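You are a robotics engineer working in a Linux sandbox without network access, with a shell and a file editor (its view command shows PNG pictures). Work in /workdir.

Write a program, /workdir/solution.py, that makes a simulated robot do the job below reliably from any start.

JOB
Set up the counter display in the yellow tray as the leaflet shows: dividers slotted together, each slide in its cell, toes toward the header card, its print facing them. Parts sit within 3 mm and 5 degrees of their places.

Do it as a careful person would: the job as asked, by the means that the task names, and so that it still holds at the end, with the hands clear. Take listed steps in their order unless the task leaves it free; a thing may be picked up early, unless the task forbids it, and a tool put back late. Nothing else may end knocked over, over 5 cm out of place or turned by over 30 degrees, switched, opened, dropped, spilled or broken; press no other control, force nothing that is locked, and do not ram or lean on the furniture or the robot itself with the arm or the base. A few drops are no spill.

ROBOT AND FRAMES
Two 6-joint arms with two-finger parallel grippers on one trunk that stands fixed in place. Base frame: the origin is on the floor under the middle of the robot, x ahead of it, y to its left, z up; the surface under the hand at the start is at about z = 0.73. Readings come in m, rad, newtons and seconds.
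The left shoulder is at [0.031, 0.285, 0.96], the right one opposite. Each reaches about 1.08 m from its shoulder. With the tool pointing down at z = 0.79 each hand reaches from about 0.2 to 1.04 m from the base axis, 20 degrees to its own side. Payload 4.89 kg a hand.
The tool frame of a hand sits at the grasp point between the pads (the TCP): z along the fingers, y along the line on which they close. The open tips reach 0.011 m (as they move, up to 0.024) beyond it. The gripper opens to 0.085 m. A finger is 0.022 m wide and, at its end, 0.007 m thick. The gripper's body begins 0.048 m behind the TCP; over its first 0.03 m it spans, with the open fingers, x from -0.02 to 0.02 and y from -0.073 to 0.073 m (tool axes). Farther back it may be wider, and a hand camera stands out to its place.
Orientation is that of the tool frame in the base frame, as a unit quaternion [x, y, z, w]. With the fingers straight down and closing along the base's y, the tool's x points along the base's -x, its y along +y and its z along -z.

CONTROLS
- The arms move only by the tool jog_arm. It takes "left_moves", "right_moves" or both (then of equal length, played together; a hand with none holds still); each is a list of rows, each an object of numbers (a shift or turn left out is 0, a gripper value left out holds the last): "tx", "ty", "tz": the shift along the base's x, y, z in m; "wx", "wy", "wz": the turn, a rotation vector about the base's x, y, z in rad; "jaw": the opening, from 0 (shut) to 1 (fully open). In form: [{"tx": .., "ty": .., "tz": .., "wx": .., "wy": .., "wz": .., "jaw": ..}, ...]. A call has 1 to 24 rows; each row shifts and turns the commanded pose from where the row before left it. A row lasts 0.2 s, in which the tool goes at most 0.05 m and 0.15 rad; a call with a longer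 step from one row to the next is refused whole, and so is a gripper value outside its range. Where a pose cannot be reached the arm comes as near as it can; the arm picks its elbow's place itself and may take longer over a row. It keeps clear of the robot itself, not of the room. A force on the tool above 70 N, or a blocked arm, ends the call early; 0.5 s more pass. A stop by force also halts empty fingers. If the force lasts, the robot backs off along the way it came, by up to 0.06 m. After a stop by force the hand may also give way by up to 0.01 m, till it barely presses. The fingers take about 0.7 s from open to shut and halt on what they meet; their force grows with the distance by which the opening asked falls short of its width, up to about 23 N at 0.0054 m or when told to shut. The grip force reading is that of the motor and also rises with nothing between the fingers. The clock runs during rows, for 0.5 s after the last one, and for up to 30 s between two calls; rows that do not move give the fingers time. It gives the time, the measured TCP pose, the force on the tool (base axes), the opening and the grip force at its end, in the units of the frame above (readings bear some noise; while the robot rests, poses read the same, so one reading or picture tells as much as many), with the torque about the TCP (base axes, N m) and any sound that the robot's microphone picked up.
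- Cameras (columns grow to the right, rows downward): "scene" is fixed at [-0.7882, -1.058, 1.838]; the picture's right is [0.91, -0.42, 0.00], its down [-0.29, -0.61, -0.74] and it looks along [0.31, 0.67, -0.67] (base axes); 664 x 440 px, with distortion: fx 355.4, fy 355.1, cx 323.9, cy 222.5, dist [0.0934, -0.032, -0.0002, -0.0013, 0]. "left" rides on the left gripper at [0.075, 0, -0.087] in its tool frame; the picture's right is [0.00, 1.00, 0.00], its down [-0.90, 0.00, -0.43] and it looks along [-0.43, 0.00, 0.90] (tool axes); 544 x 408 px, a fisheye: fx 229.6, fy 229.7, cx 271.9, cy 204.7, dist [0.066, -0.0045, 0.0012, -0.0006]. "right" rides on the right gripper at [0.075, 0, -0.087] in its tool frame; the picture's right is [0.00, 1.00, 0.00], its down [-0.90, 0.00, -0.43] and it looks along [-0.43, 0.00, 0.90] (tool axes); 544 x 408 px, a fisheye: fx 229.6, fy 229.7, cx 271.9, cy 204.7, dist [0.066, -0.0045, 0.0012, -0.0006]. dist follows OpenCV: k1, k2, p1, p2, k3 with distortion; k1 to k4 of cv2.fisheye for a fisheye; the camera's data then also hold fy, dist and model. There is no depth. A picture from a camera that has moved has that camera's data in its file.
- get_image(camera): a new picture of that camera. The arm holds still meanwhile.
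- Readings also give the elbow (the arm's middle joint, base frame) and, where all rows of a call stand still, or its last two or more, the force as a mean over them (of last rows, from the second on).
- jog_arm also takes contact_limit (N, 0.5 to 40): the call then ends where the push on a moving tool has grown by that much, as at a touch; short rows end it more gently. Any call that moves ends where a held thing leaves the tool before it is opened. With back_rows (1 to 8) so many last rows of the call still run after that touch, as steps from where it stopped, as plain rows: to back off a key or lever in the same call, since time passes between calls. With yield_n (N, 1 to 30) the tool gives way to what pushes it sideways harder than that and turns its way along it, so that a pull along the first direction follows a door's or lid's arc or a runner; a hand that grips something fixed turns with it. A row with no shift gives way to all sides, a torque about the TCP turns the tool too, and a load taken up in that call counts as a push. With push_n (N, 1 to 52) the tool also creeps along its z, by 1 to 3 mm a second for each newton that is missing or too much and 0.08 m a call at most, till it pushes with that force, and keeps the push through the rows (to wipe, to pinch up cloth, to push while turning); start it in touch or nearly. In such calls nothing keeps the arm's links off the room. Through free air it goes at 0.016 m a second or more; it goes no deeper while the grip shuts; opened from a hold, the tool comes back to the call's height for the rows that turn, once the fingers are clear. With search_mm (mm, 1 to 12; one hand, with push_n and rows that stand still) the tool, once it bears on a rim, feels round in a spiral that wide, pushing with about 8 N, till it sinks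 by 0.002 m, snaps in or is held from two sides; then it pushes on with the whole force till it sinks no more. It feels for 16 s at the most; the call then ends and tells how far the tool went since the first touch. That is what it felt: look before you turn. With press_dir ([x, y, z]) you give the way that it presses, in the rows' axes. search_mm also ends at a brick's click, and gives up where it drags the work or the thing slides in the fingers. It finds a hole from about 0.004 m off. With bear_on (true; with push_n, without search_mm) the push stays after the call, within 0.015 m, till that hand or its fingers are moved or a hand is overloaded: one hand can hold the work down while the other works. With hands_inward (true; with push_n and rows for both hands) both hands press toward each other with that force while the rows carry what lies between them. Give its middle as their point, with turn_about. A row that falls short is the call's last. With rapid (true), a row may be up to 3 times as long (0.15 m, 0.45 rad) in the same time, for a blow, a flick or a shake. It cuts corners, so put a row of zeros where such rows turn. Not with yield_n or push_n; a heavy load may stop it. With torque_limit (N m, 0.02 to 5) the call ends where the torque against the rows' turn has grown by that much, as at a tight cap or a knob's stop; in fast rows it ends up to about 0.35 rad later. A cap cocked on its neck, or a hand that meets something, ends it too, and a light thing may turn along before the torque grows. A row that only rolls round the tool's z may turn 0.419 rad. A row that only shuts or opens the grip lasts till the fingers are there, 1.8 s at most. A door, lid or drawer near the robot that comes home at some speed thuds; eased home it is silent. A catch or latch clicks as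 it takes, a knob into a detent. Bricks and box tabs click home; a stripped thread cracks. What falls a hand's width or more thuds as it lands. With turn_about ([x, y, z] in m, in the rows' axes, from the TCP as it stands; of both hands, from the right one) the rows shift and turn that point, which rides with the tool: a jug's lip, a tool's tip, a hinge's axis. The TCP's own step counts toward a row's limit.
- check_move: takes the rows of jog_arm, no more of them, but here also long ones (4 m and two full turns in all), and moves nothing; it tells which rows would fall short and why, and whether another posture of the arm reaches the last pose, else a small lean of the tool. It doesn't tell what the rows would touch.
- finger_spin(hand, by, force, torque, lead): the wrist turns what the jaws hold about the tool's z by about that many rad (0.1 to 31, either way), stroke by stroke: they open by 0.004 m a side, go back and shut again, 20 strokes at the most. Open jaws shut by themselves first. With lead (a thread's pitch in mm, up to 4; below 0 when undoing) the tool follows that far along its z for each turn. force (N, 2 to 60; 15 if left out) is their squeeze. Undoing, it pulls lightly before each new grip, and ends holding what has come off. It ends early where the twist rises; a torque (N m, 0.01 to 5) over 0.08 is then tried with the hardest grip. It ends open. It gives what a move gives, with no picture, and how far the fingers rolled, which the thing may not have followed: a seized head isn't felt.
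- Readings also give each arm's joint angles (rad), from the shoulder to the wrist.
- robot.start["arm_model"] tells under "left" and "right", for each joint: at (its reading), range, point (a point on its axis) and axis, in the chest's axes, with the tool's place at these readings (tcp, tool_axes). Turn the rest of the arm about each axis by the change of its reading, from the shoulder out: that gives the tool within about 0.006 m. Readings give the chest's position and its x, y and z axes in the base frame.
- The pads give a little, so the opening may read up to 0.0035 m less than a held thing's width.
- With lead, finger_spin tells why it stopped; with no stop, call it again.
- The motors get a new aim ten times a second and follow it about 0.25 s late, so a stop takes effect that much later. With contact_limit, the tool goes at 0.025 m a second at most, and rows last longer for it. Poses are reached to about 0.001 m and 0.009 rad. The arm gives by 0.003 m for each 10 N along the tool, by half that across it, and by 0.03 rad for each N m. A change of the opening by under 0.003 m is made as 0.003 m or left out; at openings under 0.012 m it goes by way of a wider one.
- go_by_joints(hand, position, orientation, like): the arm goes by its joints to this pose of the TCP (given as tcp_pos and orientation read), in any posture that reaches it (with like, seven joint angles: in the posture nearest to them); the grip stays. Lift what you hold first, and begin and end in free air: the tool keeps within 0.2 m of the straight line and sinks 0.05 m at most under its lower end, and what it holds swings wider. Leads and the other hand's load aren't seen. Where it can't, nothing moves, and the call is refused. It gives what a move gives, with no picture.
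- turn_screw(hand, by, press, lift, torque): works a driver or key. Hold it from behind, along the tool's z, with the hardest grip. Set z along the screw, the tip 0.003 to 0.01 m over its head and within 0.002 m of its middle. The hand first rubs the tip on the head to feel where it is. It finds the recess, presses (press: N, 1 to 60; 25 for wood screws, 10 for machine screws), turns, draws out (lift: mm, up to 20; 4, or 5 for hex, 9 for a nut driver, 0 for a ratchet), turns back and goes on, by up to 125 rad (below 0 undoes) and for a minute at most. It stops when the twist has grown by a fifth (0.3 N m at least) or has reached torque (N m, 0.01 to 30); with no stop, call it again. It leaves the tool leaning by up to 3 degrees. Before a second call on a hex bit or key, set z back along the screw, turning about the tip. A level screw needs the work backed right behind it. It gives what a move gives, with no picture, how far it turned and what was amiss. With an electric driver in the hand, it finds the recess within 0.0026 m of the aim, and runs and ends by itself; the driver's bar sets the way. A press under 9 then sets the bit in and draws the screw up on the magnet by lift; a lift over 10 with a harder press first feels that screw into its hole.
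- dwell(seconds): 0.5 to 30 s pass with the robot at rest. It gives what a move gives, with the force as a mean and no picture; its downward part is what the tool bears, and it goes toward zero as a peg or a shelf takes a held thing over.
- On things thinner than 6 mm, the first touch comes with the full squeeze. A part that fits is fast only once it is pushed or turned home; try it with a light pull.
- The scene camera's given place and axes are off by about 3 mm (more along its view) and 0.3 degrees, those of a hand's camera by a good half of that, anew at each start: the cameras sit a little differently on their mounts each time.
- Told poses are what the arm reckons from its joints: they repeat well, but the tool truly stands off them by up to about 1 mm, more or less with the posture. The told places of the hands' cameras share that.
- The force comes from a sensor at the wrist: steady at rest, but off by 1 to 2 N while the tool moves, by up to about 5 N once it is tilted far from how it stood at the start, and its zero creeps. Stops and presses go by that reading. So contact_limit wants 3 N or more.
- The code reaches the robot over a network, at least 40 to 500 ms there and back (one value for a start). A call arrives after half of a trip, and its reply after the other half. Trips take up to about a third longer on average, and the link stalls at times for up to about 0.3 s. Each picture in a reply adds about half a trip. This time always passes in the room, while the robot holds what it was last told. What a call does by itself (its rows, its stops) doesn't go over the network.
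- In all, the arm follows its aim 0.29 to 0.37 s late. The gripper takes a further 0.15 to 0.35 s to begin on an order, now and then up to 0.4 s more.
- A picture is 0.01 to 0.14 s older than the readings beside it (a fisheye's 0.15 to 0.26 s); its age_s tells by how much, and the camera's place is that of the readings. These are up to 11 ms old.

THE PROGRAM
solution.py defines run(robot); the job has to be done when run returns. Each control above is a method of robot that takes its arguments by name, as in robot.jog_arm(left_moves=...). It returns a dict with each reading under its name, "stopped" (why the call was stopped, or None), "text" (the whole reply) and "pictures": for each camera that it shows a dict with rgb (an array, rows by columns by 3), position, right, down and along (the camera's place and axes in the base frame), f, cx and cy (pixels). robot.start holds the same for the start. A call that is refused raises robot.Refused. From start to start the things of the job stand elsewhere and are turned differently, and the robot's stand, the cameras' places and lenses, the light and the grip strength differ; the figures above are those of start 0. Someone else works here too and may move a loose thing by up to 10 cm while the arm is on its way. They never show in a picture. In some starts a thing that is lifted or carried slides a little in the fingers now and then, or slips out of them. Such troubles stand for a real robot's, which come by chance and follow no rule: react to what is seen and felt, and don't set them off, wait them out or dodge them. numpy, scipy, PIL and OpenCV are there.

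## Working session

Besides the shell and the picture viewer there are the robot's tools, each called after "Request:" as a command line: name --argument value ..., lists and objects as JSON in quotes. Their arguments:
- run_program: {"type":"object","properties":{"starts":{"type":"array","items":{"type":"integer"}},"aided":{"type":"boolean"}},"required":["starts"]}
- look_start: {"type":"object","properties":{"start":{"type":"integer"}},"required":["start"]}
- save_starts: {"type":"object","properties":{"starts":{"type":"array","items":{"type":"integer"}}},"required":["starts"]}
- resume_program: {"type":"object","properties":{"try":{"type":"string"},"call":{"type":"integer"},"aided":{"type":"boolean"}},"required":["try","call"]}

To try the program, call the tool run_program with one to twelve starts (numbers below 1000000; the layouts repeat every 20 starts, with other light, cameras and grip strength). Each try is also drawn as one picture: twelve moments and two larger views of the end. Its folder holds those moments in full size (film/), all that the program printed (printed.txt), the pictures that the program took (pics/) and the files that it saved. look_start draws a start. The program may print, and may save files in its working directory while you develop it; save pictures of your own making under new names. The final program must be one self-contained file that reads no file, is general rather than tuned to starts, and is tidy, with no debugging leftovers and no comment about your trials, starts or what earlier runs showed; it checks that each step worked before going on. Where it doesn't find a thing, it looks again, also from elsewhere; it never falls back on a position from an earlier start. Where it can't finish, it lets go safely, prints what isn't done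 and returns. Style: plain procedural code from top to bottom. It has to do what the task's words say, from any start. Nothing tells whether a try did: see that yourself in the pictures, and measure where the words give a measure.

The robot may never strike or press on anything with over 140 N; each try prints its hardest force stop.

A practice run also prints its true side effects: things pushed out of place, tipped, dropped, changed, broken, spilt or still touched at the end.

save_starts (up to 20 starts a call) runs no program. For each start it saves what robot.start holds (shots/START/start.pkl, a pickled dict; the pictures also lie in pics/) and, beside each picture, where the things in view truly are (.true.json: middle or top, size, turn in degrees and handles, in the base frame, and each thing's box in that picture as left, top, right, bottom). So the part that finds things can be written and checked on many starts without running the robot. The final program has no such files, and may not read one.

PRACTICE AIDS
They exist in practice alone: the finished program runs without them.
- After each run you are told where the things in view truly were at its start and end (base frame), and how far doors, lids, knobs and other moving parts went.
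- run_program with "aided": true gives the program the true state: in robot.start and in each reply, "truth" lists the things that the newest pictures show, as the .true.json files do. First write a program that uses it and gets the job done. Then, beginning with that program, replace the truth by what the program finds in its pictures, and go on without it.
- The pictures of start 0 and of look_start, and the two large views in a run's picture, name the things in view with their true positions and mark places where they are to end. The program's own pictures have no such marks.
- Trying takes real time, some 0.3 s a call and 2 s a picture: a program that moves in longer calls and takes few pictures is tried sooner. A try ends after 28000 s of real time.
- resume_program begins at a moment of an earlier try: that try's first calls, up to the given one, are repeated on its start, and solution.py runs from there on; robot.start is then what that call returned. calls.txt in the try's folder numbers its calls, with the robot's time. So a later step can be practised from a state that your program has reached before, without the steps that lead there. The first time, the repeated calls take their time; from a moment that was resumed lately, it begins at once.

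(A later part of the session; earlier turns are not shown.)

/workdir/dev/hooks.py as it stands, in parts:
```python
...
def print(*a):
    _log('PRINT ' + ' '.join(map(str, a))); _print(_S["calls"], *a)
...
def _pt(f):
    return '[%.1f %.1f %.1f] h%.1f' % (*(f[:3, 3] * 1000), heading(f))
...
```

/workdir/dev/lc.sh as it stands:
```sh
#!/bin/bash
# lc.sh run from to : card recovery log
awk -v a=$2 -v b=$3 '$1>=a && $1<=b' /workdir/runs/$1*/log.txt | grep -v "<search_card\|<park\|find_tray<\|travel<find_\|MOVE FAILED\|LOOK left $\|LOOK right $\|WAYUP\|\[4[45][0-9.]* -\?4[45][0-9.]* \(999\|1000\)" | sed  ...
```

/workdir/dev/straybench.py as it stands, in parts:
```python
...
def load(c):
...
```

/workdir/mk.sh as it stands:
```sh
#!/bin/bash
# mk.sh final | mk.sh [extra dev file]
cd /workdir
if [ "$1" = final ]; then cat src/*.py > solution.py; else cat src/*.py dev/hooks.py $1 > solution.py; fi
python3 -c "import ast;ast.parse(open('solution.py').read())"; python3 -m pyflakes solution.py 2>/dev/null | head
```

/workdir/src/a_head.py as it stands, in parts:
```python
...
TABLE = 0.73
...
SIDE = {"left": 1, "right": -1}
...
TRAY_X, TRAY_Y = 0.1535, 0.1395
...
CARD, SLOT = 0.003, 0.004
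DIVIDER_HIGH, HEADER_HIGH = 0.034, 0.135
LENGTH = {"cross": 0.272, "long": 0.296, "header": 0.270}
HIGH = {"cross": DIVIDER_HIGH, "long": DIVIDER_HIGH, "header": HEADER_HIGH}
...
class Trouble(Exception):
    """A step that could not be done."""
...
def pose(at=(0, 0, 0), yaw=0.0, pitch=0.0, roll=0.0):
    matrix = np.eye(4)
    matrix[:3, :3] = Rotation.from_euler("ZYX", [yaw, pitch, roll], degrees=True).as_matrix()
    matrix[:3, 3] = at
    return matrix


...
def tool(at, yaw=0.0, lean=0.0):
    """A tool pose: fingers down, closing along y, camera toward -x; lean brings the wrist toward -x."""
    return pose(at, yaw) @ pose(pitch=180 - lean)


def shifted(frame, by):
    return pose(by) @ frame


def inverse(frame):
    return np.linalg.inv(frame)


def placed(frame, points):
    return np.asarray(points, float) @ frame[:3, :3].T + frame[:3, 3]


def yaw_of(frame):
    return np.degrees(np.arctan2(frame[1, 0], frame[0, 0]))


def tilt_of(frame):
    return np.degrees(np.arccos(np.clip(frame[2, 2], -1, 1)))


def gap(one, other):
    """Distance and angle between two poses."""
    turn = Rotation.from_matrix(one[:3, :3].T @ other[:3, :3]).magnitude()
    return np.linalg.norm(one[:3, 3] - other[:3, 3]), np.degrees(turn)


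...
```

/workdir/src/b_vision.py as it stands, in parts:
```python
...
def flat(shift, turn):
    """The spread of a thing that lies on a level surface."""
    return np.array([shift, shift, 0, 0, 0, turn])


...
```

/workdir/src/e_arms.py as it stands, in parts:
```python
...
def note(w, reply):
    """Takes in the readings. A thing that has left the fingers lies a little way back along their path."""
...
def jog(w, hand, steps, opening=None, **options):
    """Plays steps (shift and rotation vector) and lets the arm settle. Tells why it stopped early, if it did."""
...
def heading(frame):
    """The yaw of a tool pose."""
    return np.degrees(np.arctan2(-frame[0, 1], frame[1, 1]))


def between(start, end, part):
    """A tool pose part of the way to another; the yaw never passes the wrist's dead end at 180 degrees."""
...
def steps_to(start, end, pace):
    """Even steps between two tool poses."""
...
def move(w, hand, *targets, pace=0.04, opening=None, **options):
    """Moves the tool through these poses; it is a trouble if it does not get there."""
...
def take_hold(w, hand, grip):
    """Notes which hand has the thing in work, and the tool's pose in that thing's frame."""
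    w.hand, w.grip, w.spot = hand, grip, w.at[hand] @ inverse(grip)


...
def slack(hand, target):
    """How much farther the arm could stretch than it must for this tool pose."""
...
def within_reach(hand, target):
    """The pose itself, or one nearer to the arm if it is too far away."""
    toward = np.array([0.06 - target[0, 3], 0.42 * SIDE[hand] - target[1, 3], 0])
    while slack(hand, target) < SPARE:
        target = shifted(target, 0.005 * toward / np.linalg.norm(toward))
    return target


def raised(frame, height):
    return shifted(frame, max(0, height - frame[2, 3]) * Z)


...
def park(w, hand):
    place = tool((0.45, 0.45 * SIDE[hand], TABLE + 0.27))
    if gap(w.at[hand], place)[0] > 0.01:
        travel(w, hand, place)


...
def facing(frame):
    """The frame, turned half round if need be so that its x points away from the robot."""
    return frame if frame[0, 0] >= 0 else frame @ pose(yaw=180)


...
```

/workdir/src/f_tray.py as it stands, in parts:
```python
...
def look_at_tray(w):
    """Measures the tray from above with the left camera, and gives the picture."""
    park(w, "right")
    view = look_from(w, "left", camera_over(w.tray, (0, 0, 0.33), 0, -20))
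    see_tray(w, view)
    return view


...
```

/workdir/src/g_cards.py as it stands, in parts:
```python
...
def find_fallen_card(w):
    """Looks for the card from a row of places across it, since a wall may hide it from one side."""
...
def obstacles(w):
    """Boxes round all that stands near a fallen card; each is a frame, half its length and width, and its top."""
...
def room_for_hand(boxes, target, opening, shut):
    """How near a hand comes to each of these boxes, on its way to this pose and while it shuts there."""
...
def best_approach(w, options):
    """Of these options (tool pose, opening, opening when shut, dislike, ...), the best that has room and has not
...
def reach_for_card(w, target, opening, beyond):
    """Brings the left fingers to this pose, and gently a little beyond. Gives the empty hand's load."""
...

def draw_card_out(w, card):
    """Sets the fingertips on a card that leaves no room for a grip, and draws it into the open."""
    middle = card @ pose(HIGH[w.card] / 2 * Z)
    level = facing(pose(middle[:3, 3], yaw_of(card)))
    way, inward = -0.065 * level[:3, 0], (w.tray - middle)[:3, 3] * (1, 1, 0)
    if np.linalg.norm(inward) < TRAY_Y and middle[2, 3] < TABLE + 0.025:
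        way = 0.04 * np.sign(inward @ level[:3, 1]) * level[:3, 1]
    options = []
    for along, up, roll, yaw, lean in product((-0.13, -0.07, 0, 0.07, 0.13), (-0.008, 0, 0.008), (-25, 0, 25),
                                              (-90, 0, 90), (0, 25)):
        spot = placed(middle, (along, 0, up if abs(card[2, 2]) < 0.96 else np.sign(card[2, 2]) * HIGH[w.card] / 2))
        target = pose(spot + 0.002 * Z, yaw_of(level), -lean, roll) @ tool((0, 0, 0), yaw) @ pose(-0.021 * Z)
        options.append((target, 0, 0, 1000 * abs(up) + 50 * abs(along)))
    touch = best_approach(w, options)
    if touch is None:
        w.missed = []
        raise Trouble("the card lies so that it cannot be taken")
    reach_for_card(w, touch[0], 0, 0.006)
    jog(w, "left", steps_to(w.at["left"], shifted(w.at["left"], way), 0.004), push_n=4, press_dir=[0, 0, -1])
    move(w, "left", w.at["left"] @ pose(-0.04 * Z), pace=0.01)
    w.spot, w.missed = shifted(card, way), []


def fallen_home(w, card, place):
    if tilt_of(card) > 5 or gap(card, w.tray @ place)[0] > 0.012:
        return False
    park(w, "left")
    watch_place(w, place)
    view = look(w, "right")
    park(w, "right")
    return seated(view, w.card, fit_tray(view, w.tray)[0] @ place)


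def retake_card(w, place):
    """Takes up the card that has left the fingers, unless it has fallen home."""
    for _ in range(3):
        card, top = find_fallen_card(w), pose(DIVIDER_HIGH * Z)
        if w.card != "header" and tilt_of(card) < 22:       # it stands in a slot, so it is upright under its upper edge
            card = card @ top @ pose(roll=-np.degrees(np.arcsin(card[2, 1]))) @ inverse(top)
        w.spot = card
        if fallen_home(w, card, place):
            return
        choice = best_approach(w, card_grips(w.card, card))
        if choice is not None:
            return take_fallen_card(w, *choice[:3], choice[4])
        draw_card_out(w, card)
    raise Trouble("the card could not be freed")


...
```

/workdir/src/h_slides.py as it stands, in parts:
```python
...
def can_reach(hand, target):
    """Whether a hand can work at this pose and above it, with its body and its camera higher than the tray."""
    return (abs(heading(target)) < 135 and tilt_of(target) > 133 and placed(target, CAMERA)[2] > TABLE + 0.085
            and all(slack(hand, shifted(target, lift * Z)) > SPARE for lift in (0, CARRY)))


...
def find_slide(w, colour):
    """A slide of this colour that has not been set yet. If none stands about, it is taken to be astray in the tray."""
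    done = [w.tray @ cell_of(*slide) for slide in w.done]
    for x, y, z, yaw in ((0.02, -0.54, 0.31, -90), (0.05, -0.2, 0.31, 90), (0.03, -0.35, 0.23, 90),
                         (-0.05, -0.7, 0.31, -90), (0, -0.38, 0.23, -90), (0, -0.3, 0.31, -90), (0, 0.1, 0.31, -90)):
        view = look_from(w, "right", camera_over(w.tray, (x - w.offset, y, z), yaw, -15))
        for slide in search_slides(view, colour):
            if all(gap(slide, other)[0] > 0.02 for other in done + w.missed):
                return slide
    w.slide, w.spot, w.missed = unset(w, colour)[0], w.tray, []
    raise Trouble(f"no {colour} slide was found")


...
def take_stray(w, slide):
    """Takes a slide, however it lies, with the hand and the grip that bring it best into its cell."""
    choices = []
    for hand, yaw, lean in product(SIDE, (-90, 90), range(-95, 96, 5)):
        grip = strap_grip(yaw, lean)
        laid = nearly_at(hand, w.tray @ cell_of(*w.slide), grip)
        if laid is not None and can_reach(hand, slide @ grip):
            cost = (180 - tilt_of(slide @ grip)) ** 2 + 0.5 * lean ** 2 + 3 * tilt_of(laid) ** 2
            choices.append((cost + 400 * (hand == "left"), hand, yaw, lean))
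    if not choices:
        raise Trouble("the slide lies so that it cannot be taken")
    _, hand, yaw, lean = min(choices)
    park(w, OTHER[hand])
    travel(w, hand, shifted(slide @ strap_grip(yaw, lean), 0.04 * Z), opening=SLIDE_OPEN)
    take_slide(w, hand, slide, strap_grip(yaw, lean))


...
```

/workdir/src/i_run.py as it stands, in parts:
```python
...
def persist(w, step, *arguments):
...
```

```bash
cd /workdir && python3 - <<'E'
def sub(f,a,b):
    s=open(f).read(); assert s.count(a)==1,(f,a,s.count(a)); open(f,'w').write(s.replace(a,b))
sub('src/h_slides.py','if all(gap(slide, other)[0] > 0.02 for other in done + w.missed):','if all(gap(slide, other)[0] > 0.035 for other in done + w.missed):')
E
dev/lc.sh 032_start414 60 135 200 | head -90; cat dev/gripbench.py dev/drops.py
```

```text
 60  148 find_stand: found [683.2 425.3 730.0] y2.9
 61  155 travel: l [665.4 347.8 919.9] h3.3 F[0.1, -0.2, 0.0] w15.6 g0.1 
 62  155 see_stand: fit [683.3 425.7 730.0] y2.9 sh0.98
 63  157 take_from_stand: l [665.3 348.5 816.5] h2.7 F[0.2, 0.4, 0.1] w15.6 g0.0 
 64  157 see_stand: fit [683.4 426.0 730.0] y2.9 sh0.93
 65  159 take_from_stand: l [665.4 348.4 807.3] h2.7 F[-0.6, -0.3, 0.1] w15.6 g0.0 
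 66  162 feel: l [665.6 349.5 776.7] h2.7 F[-0.6, -0.4, 0.1] w15.6 g0.0 
 67  164 grasp: l [665.5 349.5 776.7] h2.7 F[-0.8, -0.3, 0.5] w2.7 g36.9 
 68  166 lift_card: l [665.1 349.7 837.6] h2.7 F[-0.3, 0.1, -0.2] w2.7 g36.6 
 69  169 insert_card: l [658.5 132.5 837.1] h2.7 F[-0.4, -0.1, 0.2] w2.7 g37.2 
 70  171 insert_card: l [659.6 65.1 831.9] h2.3 F[0.0, 0.1, 0.1] w2.7 g37.3 
 71  171 insert_card: LOOK left one-slo[0.68, 0.066, 0.81] y2 t0
 71  171 see_tray: tray [680.7 132.1 730.0] y1.9 sh1.00
 72  176 travel: r [716.2 -98.4 927.2] h101.8 F[-1.6, 0.0, -2.9] w85.3 g0.1 
 73  176 see_card: tray [679.8 130.3 730.0] y2.0 sh0.74
 73  176 insert_card: GRIP [-21.8 -0.1 38.3] y180.0 p0.4 r180.0 intray [-2.5 -65.8 63.2] y0.5 p0.4
 74  178 insert_card: l [659.2 63.9 824.4] h1.9 F[-0.2, -0.2, 0.1] w2.7 g37.1 
 75  180 line_up: l [661.3 64.4 814.4] h1.9 F[0.1, -0.2, 0.2] w2.7 g37.4 
 76  181 line_up: l [660.6 64.1 814.3] h1.9 F[0.2, -0.3, 0.1] w2.7 g36.8 
 77  185 feel: l [660.3 64.3 793.5] h1.9 F[0.0, 0.0, 0.4] w2.7 g36.8 
 78  187 lower_long: l [658.1 63.7 793.2] h1.9 F[0.3, 0.1, 0.6] w2.7 g37.0 
 79  189 feel: l [657.6 64.0 783.0] h1.9 F[-0.3, 0.4, 0.2] w2.7 g36.6 
 80  191 set_jaws: l [657.6 63.9 783.0] h1.9 F[-0.4, 0.1, 0.6] w14.0 g0.1 
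 81  193 let_go: l [657.3 64.0 833.0] h1.9 F[-0.6, 0.0, -0.2] w14.0 g0.0 
 82  193 insert_card: LOOK right one-slo[0.679, 0.064, 0.751] y2 t0
 82  193 insert_card: tray [678.5 130.4 730.0] y1.8 sh0.96
 82  193 insert_card: SEATED True
 83  198 === 5 set_card ('long', array([[ 1.   ,  0.   ,  0.   , -0.002],
 85  203 find_stand: found [683.3 427.0 730.0] y2.7
 86  210 travel: l [662.9 388.6 920.2] h2.6 F[0.0, -0.1, 0.5] w15.9 g0.0 
 87  210 see_stand: fit [683.0 427.3 730.0] y2.7 sh0.98
 88  212 take_from_stand: l [662.5 387.5 817.4] h2.6 F[-0.1, -0.4, 0.2] w15.9 g0.1 
 89  212 see_stand: fit [682.9 427.6 730.0] y2.7 sh0.98
 90  214 take_from_stand: l [662.5 389.2 806.6] h3.1 F[0.1, -0.4, 0.3] w15.9 g0.1 
 91  216 feel: l [662.8 388.3 776.8] h2.6 F[-0.2, 0.4, 0.5] w15.9 g0.1 
 92  218 grasp: l [662.8 388.3 776.8] h2.7 F[-0.3, -0.7, 0.3] w2.7 g36.8 
 93  221 lift_card: l [662.5 388.1 837.3] h2.6 F[0.0, -0.3, -0.2] w2.7 g36.5 
 94  224 insert_card: l [658.9 131.7 837.5] h2.6 F[0.0, 0.3, 0.0] w2.7 g36.4 
 95  226 insert_card: l [656.8 131.5 831.3] h2.1 F[0.0, 0.3, 0.1] w2.7 g36.3 
 96  226 insert_card: LOOK left one-slo[0.679, 0.132, 0.81] y2 t0
 96  226 see_tray: tray [679.3 132.1 730.0] y1.7 sh1.00
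 97  231 travel: r [710.6 -31.4 927.4] h101.5 F[-2.0, -0.6, -3.2] w85.3 g0.0 
 98  231 see_card: tray [678.6 130.5 730.0] y1.8 sh0.73
 98  231 insert_card: GRIP [-22.9 -0.1 38.2] y180.0 r180.0 intray [0.3 0.4 63.1] y0.3 r0.1
 99  233 insert_card: l [654.6 131.3 824.2] h1.6 F[-0.1, -0.4, 0.1] w2.7 g37.2 
100  234 line_up: l [656.0 131.2 814.3] h1.6 F[-0.3, -0.4, -0.2] w2.7 g37.4 
101  238 feel: l [655.9 131.1 793.0] h1.7 F[-0.1, -0.3, 0.2] w2.7 g36.9 
102  240 lower_long: l [653.2 130.9 793.4] h1.7 F[0.8, -0.7, -0.2] w2.7 g37.0 
103  242 feel: l [653.2 130.9 782.9] h1.7 F[0.1, -0.3, 0.2] w2.7 g36.7 
104  244 set_jaws: l [653.2 130.9 782.9] h1.7 F[0.0, -0.2, 0.3] w14.0 g0.1 
105  246 let_go: l [652.9 131.1 833.0] h1.7 F[-0.3, -0.5, -0.2] w14.0 g0.0 
106  246 insert_card: LOOK right three-s[0.676, 0.131, 0.751] y-88 t0 one-slo[0.675, 0.131, 0.751] y2 t0
106  246 insert_card: tray [677.6 130.7 730.0] y1.8 sh0.98
106  246 insert_card: SEATED True
107  251 === 6 set_card ('long', array([[ 1.   ,  0.   ,  0.   , -0.002],
109  256 find_stand: found [683.1 426.9 730.0] y2.6
110  263 travel: l [541.7 457.6 920.3] h2.8 F[0.8, -0.1, 1.1] w15.9 g0.1 
111  263 see_stand: fit [684.0 428.0 730.0] y2.8 sh0.98
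112  266 take_from_stand: l [542.4 459.6 819.6] h2.7 F[1.0, -0.2, 1.2] w15.9 g0.1 
113  266 see_stand: fit [684.3 427.7 730.0] y2.6 sh0.98
114  267 take_from_stand: l [542.4 459.5 809.7] h2.7 F[0.8, 0.1, 1.5] w15.9 g0.0 
115  270 feel: l [543.0 459.4 780.0] h2.7 F[0.8, 0.4, 1.6] w15.9 g0.0 
116  272 grasp: l [543.0 459.4 780.0] h2.7 F[1.1, -0.1, 1.3] w2.7 g36.6 
117  275 lift_card: l [543.0 459.5 840.7] h2.7 F[0.5, 0.2, 0.6] w2.7 g37.0 
118  277 insert_card: l [539.6 196.3 840.9] h2.4 F[1.2, 0.2, 1.2] w0.0 g32.2 STOP row 10 the held thing left the tool
118  277 PRINT Trying again: the left hand did not get to its place (row 10 the held thing left the tool
132  306 best_of: CARD [656.9 293.4 760.0] y2.6 p0.9 r93.0 sh0.54
132  306 best_of: CARD [665.3 286.7 774.9] y2.5 p1.0 r-46.6 sh0.59
132  306 best_of: CARD [675.9 281.8 750.0] y2.5 p0.5 r23.1 sh0.71
134  321 travel: l [744.1 288.1 919.8] h-87.2 F[-0.2, -0.2, 0.4] w0.0 g33.8 
exec(open('/workdir/dev/off.py').read())
import re,sys,time
from multiprocessing import Pool
cases=[]
for d in sorted(glob.glob('/workdir/runs/%s'%sys.argv[1])):
    best={}
    for l in open(d+'/log.txt'):
        m=re.search(r'CARD \[(\S+) (\S+) (\S+)\] y(\S+) p(\S+) r(\S+) sh(\S+)',l)
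        if m:
            c=int(l.split()[0]); v=list(map(float,m.groups()))
            if c not in best or v[6]>best[c][6]: best[c]=v
    cases+=[(d,c,v) for c,v in best.items()]
def one(a):
    d,c,v=a; w=SimpleNamespace(**pickle.load(open(d+'/v%03d.pkl'%c,'rb'))['w']); w.missed=[]
    card=pose(np.array(v[:3])/1000,*v[3:6])@pose(-HIGH[w.card]/2*Z); t=time.time()
    o=best_approach(w,card_grips(w.card,card)); s='%s %d %s %s -> '%(d[-12:],c,w.card,v[:6])
    if o is None:
        out=[]
        g=globals(); g['reach_for_card']=lambda w,t,*a:(_ for _ in ()).throw(Trouble('touch '+ps(inverse(pose(np.array(v[:3])/1000,v[3]))@t@pose(0.021*Z))+' room %.1f'%(1000*room_for_hand(obstacles(w),t,0,0).min())))
        try: draw_card_out(w,card)
        except Trouble as e: return s+'NONE; '+str(e)
    return s+'open %.0f grip %s tilt %.0f room %.1f (%.1fs)'%(o[1]*1000,np.round(o[4][:3,3]*1000),180-tilt_of(o[0]),1000*room_for_hand(obstacles(w),*o[:3]).min(),time.time()-t)
with Pool(2) as p: print('\n'.join(p.map(one,cases)))

# deliberate card drops, to exercise the recovery
_D = {"rng": None, "left": 0, "phase": 0, "seen": 0}
_SKIP = globals().get("_SKIP", ("set_pair", "check_slides"))
_jog2 = jog
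def jog(w, hand, steps, opening=None, **k):
    who = _who(1)
    if _D["left"] and w.card and hand == "left" and w.holds["left"] and opening is None and who[1:2] in (["lift_card"], ["insert_card"]):
        _D["seen"] += 1
        if _D["seen"] > _D["phase"]:
            n = int(len(steps) * _D["rng"].uniform(0.5 if who[1] == "lift_card" else 0.0, 1)); _D["left"] -= 1
            _D["seen"] = 0; _D["phase"] = _D["rng"].choice([1, 1, 2])
            rows = [dict(zip(("tx", "ty", "tz", "wx", "wy", "wz"), map(float, s))) for s in list(steps[:n + 4]) + [np.zeros(6)] * 3][:24]
            rows[min(n, len(rows) - 3)]["jaw"] = (w.width["left"] + 0.012) / JAW_SPAN
            note(w, w.robot.jog_arm(left_moves=rows)); _log('DROP in %s row %d of %d at %s' % (who[1], n, len(steps), _pt(w.at["left"])))
            note(w, w.robot.jog_arm(left_moves=[{"tz": 0.0}] * 2))
            return "dropped on purpose"
    return _jog2(w, hand, steps, opening, **k)
_persist2 = persist
def persist(w, step, *a):
    if step.__name__ in _SKIP: _S["step"] += 1; return
    if step.__name__ == "set_card":
        _D["rng"] = np.random.default_rng(int(abs(w.robot.start["left_tcp_pos"][0]) * 1e4) + _S["step"] + 1000 * globals().get("_SEED", 0))
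        _D.update(left=globals().get("_N", 1), seen=0, phase=_D["rng"].choice([0, 1, 1, 1, 1, 2, 2, 3]))
    return _persist2(w, step, *a)
```

```bash
cd /workdir && python3 - <<'E'
def sub(f,a,b):
    s=open(f).read(); assert s.count(a)==1,(f,a,s.count(a)); open(f,'w').write(s.replace(a,b))
g='src/g_cards.py'
s=open(g).read()
a=s.index('def draw_card_out'); b=s.index('def fallen_home')
s=s[:a]+'''def card_touches(w, card, level, way):
    """Ways to move a card with the shut fingers: from behind its far end if they can sweep along, else from on top."""
    boxes, half, high = obstacles(w), LENGTH[w.card] / 2, HIGH[w.card] / 2
    ups = (-0.008, 0, 0.008) if abs(card[2, 2]) < 0.96 else [np.sign(card[2, 2]) * high]
    for roll, yaw, lean in product((-25, -12, 0, 12, 25), (-90, 0, 90), (0, 25)):
        hand = pose(yaw=yaw_of(level), pitch=-lean, roll=roll) @ tool(0.002 * Z, yaw) @ pose(-0.021 * Z)
        for along, up in product((-0.13, -0.07, 0, 0.07, 0.13), ups):
            yield shifted(hand, placed(card, (along, 0, high + up))), 0, 0, 100 + 1000 * abs(up) + 50 * abs(along)
        for aside, lift in product(np.arange(-3, 4) * 0.004, (0, 0.004)):
            target = shifted(hand, placed(level, (half + 0.02, aside, lift)))
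            if way @ level[:3, 0] < -0.01 and all(room_for_hand(boxes, shifted(target, part * way), 0, 0).min() > 0
                                                 for part in (0.5, 1)):
                yield target, 0, 0, 1000 * abs(aside)


def draw_card_out(w, card):
    """Moves a card that leaves no room for a grip: on the tray's floor away from the wall, and elsewhere toward the
    robot, until its end stands out beyond the tray."""
    middle = placed(card, HIGH[w.card] / 2 * Z)
    level, inward = facing(pose((*middle[:2], TABLE), yaw_of(card))), (w.tray[:3, 3] - middle) * (1, 1, 0)
    way = -max(0.05, 0.08 - inward @ level[:3, 0]) * level[:3, 0]
    if np.linalg.norm(inward) < TRAY_Y and middle[2] < TABLE + 0.025:
        way = 0.04 * np.sign(inward @ level[:3, 1]) * level[:3, 1]
    touch = best_approach(w, card_touches(w, card, level, way))
    if touch is None:
        w.missed = []
        raise Trouble("the card lies so that it cannot be taken")
    reach_for_card(w, touch[0], 0, 0.006)
    jog(w, "left", steps_to(w.at["left"], shifted(w.at["left"], way), 0.004), push_n=4, press_dir=[0, 0, -1])
    move(w, "left", w.at["left"] @ pose(-0.04 * Z), pace=0.01)
    w.spot, w.missed = shifted(card, way), []
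    look_at_tray(w)


'''+s[b:]
open(g,'w').write(s)
E
time python3 dev/gripbench.py '032_start41[24]' | cut -c1-200
```

```text
032_start412 134 long [732.8, 242.7, 732.5, -2.5, -0.0, 96.6] -> NONE; touch [168.0 4.0 3.5] y90.00 p0.00 r-180.00 room 6.0
032_start412 152 long [695.1, 244.9, 733.2, -2.3, -0.1, 97.2] -> NONE; touch [168.0 -0.0 2.8] y90.00 p0.00 r-180.00 room 6.0
032_start412 170 long [651.1, 247.7, 732.3, -2.3, -0.1, 96.6] -> NONE; touch [168.0 0.0 3.7] y90.00 p0.00 r-180.00 room 6.0
032_start412 191 long [612.6, 249.7, 732.4, -2.6, -0.2, 97.7] -> NONE; touch [168.0 -0.0 3.6] y90.00 p0.00 r-180.00 room 6.0
032_start412 209 long [569.3, 252.2, 732.3, -3.4, 0.1, 90.8] -> open 45 grip [-33.  21.  17.] tilt 1 room 1.9 (0.2s)
032_start414 132 long [675.9, 281.8, 750.0, 2.5, 0.5, 23.1] -> NONE; touch [168.0 8.0 -14.0] y90.00 p0.00 r-180.00 room 6.0
032_start414 151 long [676.3, 279.9, 751.2, 2.8, 1.2, 18.7] -> NONE; touch [168.0 4.0 -15.2] y-180.00 p0.00 r-180.00 room 3.6
032_start414 170 long [679.8, 278.7, 747.9, 2.5, 0.1, 12.4] -> NONE; touch [168.0 12.0 -11.9] y90.00 p0.00 r-180.00 room 6.0
032_start414 187 long [640.8, 75.7, 749.1, 6.2, -0.1, 9.3] -> open 18 grip [-133.    0.   38.] tilt 9 room 4.9 (0.1s)
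032_start414 205 long [650.8, -8.8, 763.4, 5.8, 0.0, -61.6] -> open 45 grip [-33. -21.  17.] tilt 28 room 1.5 (0.3s)
032_start414 222 long [653.5, -9.7, 768.1, 5.7, 0.2, -78.3] -> open 45 grip [-33. -21.  17.] tilt 12 room 1.6 (0.2s)
032_start414 233 long [834.6, -176.2, 751.1, 53.0, -6.1, 72.5] -> open 45 grip [-33.  21.  17.] tilt 19 room 7.6 (0.1s)
032_start414 243 long [570.4, 70.3, 749.3, -7.5, -13.7, 21.2] -> open 18 grip [133.   0.  38.] tilt 25 room 12.6 (0.3s)
032_start414 257 long [656.3, -9.6, 773.0, 5.8, -0.2, -99.7] -> open 45 grip [ 33. -21.  17.] tilt 10 room 0.2 (0.2s)
032_start414 268 long [856.0, -136.3, 756.8, 55.6, 4.0, -65.8] -> open 22 grip [-33.   0.  38.] tilt 51 room 12.7 (0.4s)
032_start414 278 long [746.2, -103.3, 744.6, -4.6, 0.9, 88.8] -> open 45 grip [-33.  21.  17.] tilt 1 room 14.3 (0.2s)
032_start414 292 long [633.9, 142.4, 745.6, 4.0, -3.0, -1.2] -> NONE; touch [128.9 0.4 25.8] y90.00 p0.00 r-180.00 room 3.4
032_start414 303 long [501.6, -80.1, 724.2, 80.7, -18.1, -58.2] -> open 45 grip [133. -21.  17.] tilt 36 room 0.6 (0.4s)
032_start414 313 long [533.7, -147.4, 753.9, -80.7, -9.0, 72.3] -> open 45 grip [-33.  21.  17.] tilt 20 room 8.2 (0.4s)
032_start414 327 long [656.0, -9.5, 772.3, 5.9, -0.0, -95.9] -> open 45 grip [-33. -21.  17.] tilt 6 room 0.6 (0.2s)
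032_start414 338 long [498.5, -90.5, 717.7, 84.2, -11.2, -49.8] -> NONE; touch [66.8 6.5 20.4] y84.87 p10.86 r154.51 room 2.5
032_start414 348 long [757.8, -103.3, 740.2, -4.5, 2.4, -81.1] -> open 45 grip [-33. -21.  17.] tilt 9 room 6.6 (0.2s)
032_start414 362 long [655.7, -9.6, 771.8, 5.8, 0.0, -94.6] -> open 45 grip [-33. -21.  17.] tilt 5 room 0.4 (0.2s)
032_start414 373 long [497.5, -89.5, 716.0, 83.1, -13.0, -68.9] -> NONE; touch [127.3 -8.3 28.3] y180.00 p0.00 r155.00 room 3.8
032_start414 383 long [752.6, -103.8, 736.0, -3.8, -0.6, -91.4] -> open 45 grip [-33. -21.  17.] tilt 2 room 4.8 (0.2s)
real	0m10.931s
user	0m19.045s
sys	0m0.071s
```

```bash
cd /workdir && python3 - <<'E'
def sub(f,a,b):
    s=open(f).read(); assert s.count(a)==1,(f,a,s.count(a)); open(f,'w').write(s.replace(a,b))
g='src/g_cards.py'
sub(g,'np.arange(-3, 4) * 0.004','np.arange(-4, 5) * 0.004')
sub(g,'''def retake_card(w, place):
    """Takes up the card that has left the fingers, unless it has fallen home."""
    for _ in range(3):
        card, top = find_fallen_card(w), pose(DIVIDER_HIGH * Z)
        if w.card != "header" and tilt_of(card) < 22:       # it stands in a slot, so it is upright under its upper edge
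            card = card @ top @ pose(roll=-np.degrees(np.arcsin(card[2, 1]))) @ inverse(top)
        w.spot = card
''','''def trued(kind, card):
    """A card that is seen nearly flat on the table lies flat. A divider that is seen nearly upright stands in a slot."""
    middle, top = pose(HIGH[kind] / 2 * Z), pose(HIGH[kind] * Z)
    x, y, z = (card @ middle)[:3, 3]
    if abs(card[2, 1]) > 0.98 and z < TABLE + 0.004:
        return pose((x, y, TABLE + CARD / 2), yaw_of(card), roll=90 * np.sign(card[2, 1])) @ inverse(middle)
    if kind != "header" and tilt_of(card) < 22:
        return card @ top @ pose(roll=-np.degrees(np.arcsin(card[2, 1]))) @ inverse(top)
    return card


def retake_card(w, place):
    """Takes up the card that has left the fingers, unless it has fallen home."""
    for _ in range(3):
        card = w.spot = trued(w.card, find_fallen_card(w))
''')
sub(g,'''        retake_card(w, place)
    if w.holds[w.hand]:''','''        retake_card(w, place)
        if w.done and w.holds["left"]:
            check_slides_meanwhile(w)
    if w.holds[w.hand]:''')
sub('src/e_arms.py','place = tool((0.45, 0.45 * SIDE[hand], TABLE + 0.27))','place = tool((0.45, 0.45 * SIDE[hand], TABLE + (0.35 if w.holds[hand] else 0.27)))')
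sub('src/h_slides.py','if laid is not None and can_reach(hand, slide @ grip):','if laid is not None and can_reach(hand, slide @ grip) and not w.holds[hand]:')
open('src/h_slides.py','a').write('''

def check_slides_meanwhile(w):
    """A falling header card may have shifted slides. They are seen to while the left hand waits with the card."""
    park(w, "left")
    card, grip = w.card, w.grip
    w.card, w.hand = None, "right"
    try:
        persist(w, check_slides)
        park(w, "right")
    finally:
        w.card = card
        take_hold(w, "left", grip)
''')
s=open('dev/gripbench.py').read()
s=s.replace("card=pose(np.array(v[:3])/1000,*v[3:6])@pose(-HIGH[w.card]/2*Z);","card=trued(w.card,pose(np.array(v[:3])/1000,*v[3:6])@pose(-HIGH[w.card]/2*Z));")
open('dev/gripbench.py','w').write(s)
E
python3 dev/gripbench.py '032_start41[24]' | cut -c1-200 | head -8; grep -n "PRINT\|===" runs/032_start401/log.txt | cut -c1-150 | tail; grep -n "PRINT" runs/032_start412/log.txt | head -3 | cut -c1-150; ls runs/032_start412/w*.pkl runs/032_start414/w*.pkl| head -30 | xargs -n1 basename | tr '\n' ' '
```

```text
032_start412 134 long [732.8, 242.7, 732.5, -2.5, -0.0, 96.6] -> NONE; touch [168.0 4.0 3.5] y90.00 p0.00 r-180.00 room 6.0
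032_start412 152 long [695.1, 244.9, 733.2, -2.3, -0.1, 97.2] -> NONE; touch [168.0 -0.0 2.8] y90.00 p0.00 r-180.00 room 6.0
032_start412 170 long [651.1, 247.7, 732.3, -2.3, -0.1, 96.6] -> open 45 grip [-133.   21.   17.] tilt 0 room 1.5 (0.2s)
032_start412 191 long [612.6, 249.7, 732.4, -2.6, -0.2, 97.7] -> open 45 grip [-100.   21.   17.] tilt 0 room 1.5 (0.2s)
032_start412 209 long [569.3, 252.2, 732.3, -3.4, 0.1, 90.8] -> open 45 grip [-33.  21.  17.] tilt 0 room 1.5 (0.2s)
032_start414 132 long [675.9, 281.8, 750.0, 2.5, 0.5, 23.1] -> NONE; touch [168.0 8.0 -14.0] y90.00 p0.00 r-180.00 room 6.0
032_start414 151 long [676.3, 279.9, 751.2, 2.8, 1.2, 18.7] -> NONE; touch [168.0 6.6 -15.2] y-90.00 p0.00 r180.00 room 4.0
032_start414 170 long [679.8, 278.7, 747.9, 2.5, 0.1, 12.4] -> NONE; touch [168.0 8.3 -11.9] y90.00 p0.00 r-180.00 room 3.8
654:399 1097 PRINT Trying again: the orange left slide is not seen in its place.
680:408 1129 PRINT Trying again: the orange left slide is not seen in its place.
706:417 1161 PRINT Trying again: the orange left slide is not seen in its place.
732:426 1192 PRINT Trying again: the orange left slide is not seen in its place.
758:435 1224 PRINT Trying again: the orange left slide is not seen in its place.
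784:444 1256 PRINT Trying again: the orange left slide is not seen in its place.
810:453 1287 PRINT Trying again: the orange left slide is not seen in its place.
836:462 1319 PRINT Trying again: the orange left slide is not seen in its place.
862:471 1351 PRINT Stopped: the orange left slide is not seen in its place. Not done: the last check.
864:472 1357 PRINT END real 1695 s, sim 1357 s, calls 472, looks 124
175:120  295 PRINT Trying again: the left hand did not get to its place (stopped in row 8 (left hand): the held thing left the tool; the commanded pos
310:177  471 PRINT Trying again: the card could not be freed.
458:257  705 PRINT Trying again: the right hand did not get to its place (stopped in row 5 (right hand): the held thing left the tool; the commanded p
w000.pkl w011.pkl w020.pkl w030.pkl w054.pkl w082.pkl w109.pkl w248.pkl w322.pkl w367.pkl w547.pkl w590.pkl w605.pkl w634.pkl w644.pkl w000.pkl w011.pkl w020.pkl w030.pkl w057.pkl w083.pkl w107.pkl 
```

```bash
cd /workdir && grep "===" runs/032_start401/log.txt | cut -c1-40 | tail -4; echo "_RESUME=(6,'/workdir/runs/032_start414/w107.pkl')
_persist3=persist
def persist(w,step,*a):
    if _S['step']>=6: _S['step']+=1; return
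    return _persist3(w,step,*a)" > /tmp/x.py; ./mk.sh /tmp/x.py; tail -5 runs/032_start414/calls.txt | cut -c1-100; sed -n 105,110p runs/032_start414/calls.txt | cut -c1-100
```

```text
311  820 === 12 check_slides ()
315  828 === 13 set_card ('header', arra
385 1049 === 14 put_tray_back ()
385 1049 === 15 check_display ()
380 910.3 s jog_arm
381 910.5 s get_image
382 912.7 s jog_arm
383 912.9 s get_image
384 922.7 s jog_arm
105 246.0 s jog_arm
106 246.2 s get_image
107 251.3 s jog_arm
108 256.5 s jog_arm
109 256.6 s get_image
110 263.1 s jog_arm
```

Request:
resume_program --try "032_start414" --call 107 --aided true

```text
start 414: the program ran to its end; ended at 480 s after 90 calls; force stops 0; side effects: none; picture: runs/033_start414/film.png
truly, at the start (base frame, m): display tray middle [0.687, 0.132, 0.756], turned -88.0 degrees; three-slot divider middle [0.683, 0.425, 0.755], turned 3.0 degrees; one-slot divider middle [0.681, 0.463, 0.755], turned 3.0 degrees; one-slot divider middle [0.685, 0.387, 0.755], turned 3.0 degrees; one-slot divider middle [0.687, 0.349, 0.755], turned 3.0 degrees; header card middle [0.679, 0.498, 0.805], turned 3.0 degrees; blue slide middle [0.776, -0.145, 0.752], turned -93.0 degrees; blue slide middle [0.615, -0.236, 0.752], turned 93.0 degrees; pink slide middle [0.775, -0.323, 0.752], turned -73.0 degrees; pink slide middle [0.6, -0.058, 0.752], turned -88.0 degrees; orange slide middle [0.599, -0.334, 0.752], turned -96.0 degrees; orange slide middle [0.765, -0.064, 0.752], turned -88.0 degrees; green slide middle [0.588, -0.134, 0.752], turned -93.0 degrees; green slide middle [0.772, -0.223, 0.752], turned -86.0 degrees; card stand middle [0.683, 0.425, 0.741], turned -87.0 degrees; leaflet middle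 [1.014, -0.084, 0.863], turned -106.0 degrees
truly, at the end (base frame, m): display tray middle [0.625, 0.105, 0.756], turned -77.0 degrees; three-slot divider middle [0.623, 0.104, 0.751], turned -77.0 degrees; one-slot divider middle [0.713, 0.222, 0.78], turned -134.0 degrees; one-slot divider middle [0.624, 0.104, 0.751], turned 13.0 degrees; one-slot divider middle [0.638, 0.038, 0.751], turned 13.0 degrees; header card middle [0.679, 0.498, 0.805], turned 3.0 degrees; blue slide middle [0.776, -0.145, 0.752], turned -93.0 degrees; blue slide middle [0.615, -0.236, 0.752], turned 93.0 degrees; pink slide middle [0.775, -0.323, 0.752], turned -73.0 degrees; pink slide middle [0.598, -0.069, 0.752], turned -83.0 degrees; orange slide middle [0.599, -0.334, 0.752], turned -96.0 degrees; orange slide middle [0.765, -0.064, 0.752], turned -88.0 degrees; green slide middle [0.592, -0.132, 0.752], turned -96.0 degrees; green slide middle [0.772, -0.223, 0.752], turned -86.0 degrees; card stand middle [0.683, 0.427, 0.741], turned -87.0 degrees; yellow sole layer middle [0.605, 0.694, 0.745], turned -90.0 degrees
11 Trying again: the left hand did not get to its place (stopped in row 10 (left hand): the held thing left the tool; the commanded pose is now the measured one).
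33 Trying again: the tray is not where it was.
69 Trying again: the left hand did not get to its place (out of reach).
71 Trying again: the left hand did not get to its place (out of reach).
73 Trying again: the left hand did not get to its place (out of reach).
75 Trying again: the left hand did not get to its place (out of reach).
77 Trying again: the left hand did not get to its place (out of reach).
79 Trying again: the left hand did not get to its place (out of reach).
81 Trying again: the left hand did not get to its place (out of reach).
83 Stopped: the left hand did not get to its place (out of reach). Not done: a long divider, keeping the tray within reach, the blue slides, the pink slides, the orange slides, the green slides, checking the slides, the header card, putting the tray back, the last check.
90 END real 260 s, sim 480 s, calls 90, looks 17
```

```bash
cd /workdir && dev/lc.sh 033 10 90 220 | head -80; grep "MOVE FAILED" runs/033*/log.txt | head -3 | cut -c1-420
```

```text
 10  275 lift_card: l [543.2 458.5 839.9] h2.4 F[0.5, 0.0, 1.1] w2.7 g37.0 
 11  277 insert_card: l [540.2 196.3 839.7] h2.5 F[1.4, 0.1, 0.7] w0.0 g31.9 STOP row 10 the held thing left the tool
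 11  277 PRINT Trying again: the left hand did not get to its place (row 10 the held thing left the tool
 25  306 best_of: CARD [682.6 280.3 774.4] y2.4 p1.0 r-5.1 sh0.55
 25  306 best_of: CARD [666.1 286.3 776.3] y2.3 p1.5 r132.2 sh0.58
 25  306 best_of: CARD [677.3 281.6 751.9] y2.3 p1.9 r24.6 sh0.80
 26  318 travel: l [843.9 300.1 919.6] h2.2 F[0.5, 0.5, -1.0] w0.0 g26.5 
 28  325 reach_for_card: l [844.1 300.3 790.4] h2.7 F[0.2, 0.9, -0.5] w0.0 g25.4 
 29  330 feel: l [844.2 292.0 753.6] h2.1 F[0.3, 0.7, -0.2] w0.0 g25.5 STOP row 21 force
 30  336 draw_card_out: l [759.6 287.8 753.9] h2.1 F[4.0, 0.8, 4.4] w0.0 g25.4 
 31  338 draw_card_out: l [757.8 296.3 791.0] h2.1 F[0.0, 0.6, -1.2] w0.0 g25.4 
 32  341 travel: l [718.3 132.8 952.7] h1.8 F[0.2, 0.1, -0.6] w85.3 g0.0 
 33  341 look_at_tray: LOOK left display[0.625, 0.105, 0.756] y-77 t0 three-s[0.623, 0.104, 0.751] y-77 t0 one-slo[0.599, 0.278, 0.731] y5 t90 one-slo[0.624, 0.104, 0.751] y13 t0 one-slo[0.638, 0.038, 0.751] y13 t0 
 33  341 see_tray: tray [683.8 124.9 730.0] y5.2 sh0.01
 33  341 PRINT Trying again: the tray is not where it was.
 47  369 best_of: CARD [600.0 278.7 732.6] y5.2 p0.2 r86.1 sh0.80
 47  369 best_of: CARD [599.9 278.6 732.2] y5.2 p0.3 r90.9 sh0.87
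 47  369 best_of: CARD [599.9 278.6 733.6] y5.2 p0.1 r95.9 sh0.90
 48  379 travel: l [467.7 266.3 919.9] h5.0 F[-0.2, 0.2, 0.1] w45.2 g0.1 
 50  386 reach_for_card: l [467.3 266.2 787.8] h5.0 F[-0.1, -0.2, 0.0] w45.2 g0.0 
 51  391 feel: l [467.0 266.2 749.7] h5.5 F[-0.2, -0.1, 0.4] w45.2 g0.1 
 52  393 grasp: l [467.1 266.2 749.8] h5.5 F[-0.4, 0.0, 0.5] w34.0 g41.2 
 53  396 lift_card: l [467.0 266.1 818.8] h5.5 F[-0.2, 0.0, -0.6] w34.0 g40.9 
 54  398 pass_to_right: l [492.8 92.5 818.6] h5.5 F[-0.3, 0.1, 0.0] w34.0 g41.8 
 55  400 pass_to_right: l [495.5 76.8 836.1] h12.5 F[-0.2, 0.4, -0.3] w34.0 g41.2 
 56  405 travel: r [689.6 -48.6 927.4] h112.3 F[-1.7, -0.6, -3.8] w85.3 g0.0 
 57  405 see_card: LOOK right one-slo[0.625, 0.105, 0.818] y12 t90
 57  405 see_card: tray [625.1 104.1 730.0] y12.7 sh0.80
 57  405 pass_to_right: GRIP [-133.4 18.0 17.1] y-179.8 r-90.0 intray [0.5 17.3 87.8] y-0.0 p0.2 r90.0
 60  418 pass_to_right: l [753.2 244.7 1026.9] h-134.7 F[0.0, -0.9, 0.6] w34.0 g41.2 
 62  425 pass_to_right: r [509.1 8.7 1008.5] h44.7 F[-3.8, -1.5, -6.9] w30.0 g0.0 
 63  429 feel: r [552.3 50.1 1008.4] h44.7 F[-3.6, -1.0, -7.8] w30.0 g0.1 
 64  431 grasp: r [552.3 50.1 1008.3] h43.6 F[-3.4, -0.9, -7.8] w2.7 g37.3 
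 65  433 set_jaws: l [753.1 244.7 1027.2] h-134.9 F[-0.1, -0.7, 0.8] w60.4 g0.1 
 66  435 pass_to_right: l [771.1 228.3 1092.2] h-134.9 F[-0.1, -0.5, 0.7] w60.4 g0.2 
 67  439 pass_to_left: r [551.3 51.7 1009.4] h44.8 F[-3.7, -1.8, -7.1] w2.7 g37.3 
 69  442 travel: l [761.5 224.6 1123.5] h-125.4 F[0.2, -0.5, 0.5] w30.4 g0.0 
 69  442 PRINT Trying again: the left hand did not get to its place (out of reach).
 70  444 set_jaws: l [761.5 224.6 1123.2] h-125.4 F[0.1, -0.6, 0.4] w85.3 g0.1 
 71  445 let_go: l [759.8 224.7 1128.8] h-125.5 F[-0.2, -0.6, 0.1] w85.3 g0.1 
 71  445 PRINT Trying again: the left hand did not get to its place (out of reach).
 72  446 set_jaws: l [759.7 224.7 1128.6] h-125.5 F[-0.2, -0.7, 0.0] w85.3 g0.1 
 73  447 let_go: l [757.7 225.6 1135.1] h-125.4 F[-0.1, -0.8, 0.5] w85.3 g0.1 
 73  447 PRINT Trying again: the left hand did not get to its place (out of reach).
 74  448 set_jaws: l [757.7 225.5 1135.2] h-125.4 F[0.1, -0.6, 0.8] w85.3 g0.1 
 75  449 let_go: l [755.8 226.2 1141.1] h-125.5 F[-0.2, -1.0, 0.7] w85.3 g0.0 
 75  449 PRINT Trying again: the left hand did not get to its place (out of reach).
 76  451 set_jaws: l [755.9 226.2 1141.1] h-125.5 F[0.0, -0.7, 0.6] w85.3 g0.0 
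 77  452 let_go: l [754.5 227.0 1144.6] h-125.5 F[-0.2, -0.7, 0.2] w85.3 g0.2 
 77  452 PRINT Trying again: the left hand did not get to its place (out of reach).
 78  453 set_jaws: l [754.5 226.9 1144.7] h-125.5 F[0.1, -0.5, 0.4] w85.3 g0.1 
 79  454 let_go: l [754.0 227.1 1147.4] h-125.5 F[-0.1, -0.5, 0.4] w85.3 g0.0 
 79  454 PRINT Trying again: the left hand did not get to its place (out of reach).
 80  455 set_jaws: l [753.9 227.1 1147.4] h-125.5 F[-0.1, -0.5, 0.5] w85.3 g0.1 
 81  456 let_go: l [752.3 227.0 1150.7] h-125.5 F[-0.4, -0.4, 0.4] w85.3 g0.0 
 81  456 PRINT Trying again: the left hand did not get to its place (out of reach).
 82  458 set_jaws: l [752.7 227.1 1150.7] h-125.5 F[-0.5, -0.4, 0.2] w85.3 g0.1 
 83  459 let_go: l [751.5 228.2 1153.7] h-125.5 F[-0.2, -0.5, 0.6] w85.3 g0.0 
 83  459 PRINT Stopped: the left hand did not get to its place (out of reach). Not done: a long divider, keeping the tray within reach, the blue slides, the pink slides, the orange slides, the green slides, checking the 
 86  468 travel: r [625.3 104.7 950.3] h44.8 F[-3.7, -1.5, -6.6] w2.7 g36.7 
 87  471 feel: r [624.5 105.8 899.9] h44.8 F[-3.8, -1.2, -6.9] w2.7 g36.7 STOP row 16 (right hand): the arm was blocked (forearm on something outside)
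 88  473 SOUND heard: thud
 88  473 set_jaws: r [624.4 105.6 900.4] h44.7 F[-3.8, -1.7, -6.5] w28.8 g0.1 
 89  475 let_go: r [624.6 105.4 938.6] h44.9 F[-3.7, -1.7, -7.4] w28.8 g0.1 
 90  480 PRINT END real 260 s, sim 480 s, calls 90, looks 17
 11  277 MOVE FAILED left [540.2 196.3 839.7] h2.5 wanted [539.5 126.3 839.9] h2.4 slack 0.449 time: 277.1 left_tcp_pos: [0.5402, 0.1963, 0.8397] left_orientation: [-0.021, 0.97, 0.007, 0.241] left_contact_force: [1.4, 0.1, 0.7] left_torque: [-0.05, 0.24, 0.02] left_grip_width: 0.0 left_finger_force: 31.9 left_joint angles: [0.244, 0.353, 0.0, 2.323, 3.
 69  442 MOVE FAILED left [761.5 224.6 1123.5] h-125.4 wanted [639.3 139.7 1082.1] h45.1 slack 0.172 time: 441.5 left_tcp_pos: [0.7615, 0.2246, 1.1235] left_orientation: [0.876, 0.45, -0.073, -0.161] left_contact_force: [0.2, -0.5, 0.5] left_torque: [0.08, 0.02, -0.03] left_grip_width: 0.0304 left_finger_force: 0.0 left_joint angles: [0.145, 1.012, 0.0, 0.037
 71  445 MOVE FAILED left [759.8 224.7 1128.8] h-125.5 wanted [761.5 224.6 1183.2] h-125.4 slack -0.034 time: 444.7 left_tcp_pos: [0.7598, 0.2247, 1.1288] left_orientation: [0.876, 0.449, -0.071, -0.158] left_contact_force: [-0.2, -0.6, 0.1] left_torque: [0.08, -0.01, -0.04] left_grip_width: 0.0853 left_finger_force: 0.1 left_joint angles: [0.145, 1.012, 0.0, 0.
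```

View /workdir/runs/033_start414/film.png

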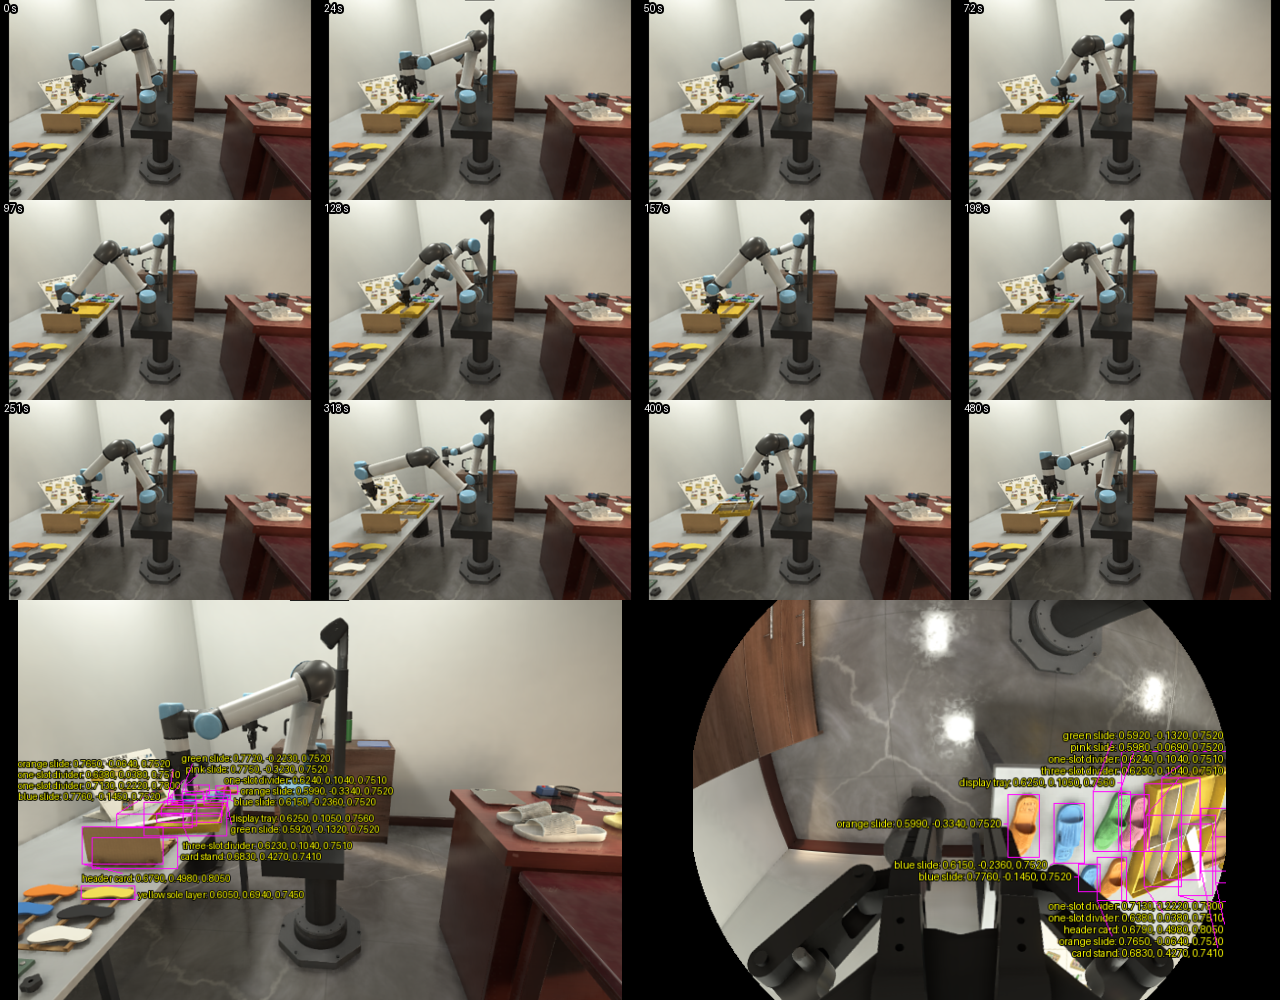

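```bash
cd /workdir && sed -n 170,178p runs/033_start414/calls.txt; cat > /tmp/x.py <<'E'
def _resume(robot):
    w=SimpleNamespace(robot=robot, **_pk.load(open('/workdir/runs/033_start414/v057.pkl','rb'))['w']); w.hand="right"; note(w,robot.start)
    print(_pt(w.at["left"]), tilt_of(w.at["left"]), slack("left",w.at["left"]), robot.start["left_joint angles"])
    target=tool((0.6393,0.1397,1.0821),45.1); height=TABLE+0.4; hand="left"
    start, end = raised(w.at[hand], height), raised(target, height)
    parts = np.linspace(0, 1, 2 + int(abs(heading(end) - heading(start)) / 30))
    route=[w.at[hand], raised(w.at[hand], min(height, w.at[hand][2, 3] + 0.06))]+[within_reach(hand, between(start, end, part)) for part in parts]+[target]
    for r in route: print(_pt(r), round(slack(hand,r),3))
    steps = [step for a, b in zip(route, route[1:]) for step in steps_to(a, b, 0.04)]
    rows = [dict(zip(("tx", "ty", "tz", "wx", "wy", "wz"), map(float, step))) for step in steps]
    print(len(rows), robot.check_move(left_moves=rows[:24])["text"])
    out=robot.jog_arm(left_moves=rows[:24]); print(out["text"], out["stopped"])
E
./mk.sh /tmp/x.py
```

```text
170 429.2 s jog_arm
171 431.0 s jog_arm
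172 433.0 s jog_arm
173 434.9 s jog_arm
174 438.7 s jog_arm
175 440.4 s jog_arm
176 441.5 s jog_arm
177 443.7 s jog_arm
178 444.7 s jog_arm
```

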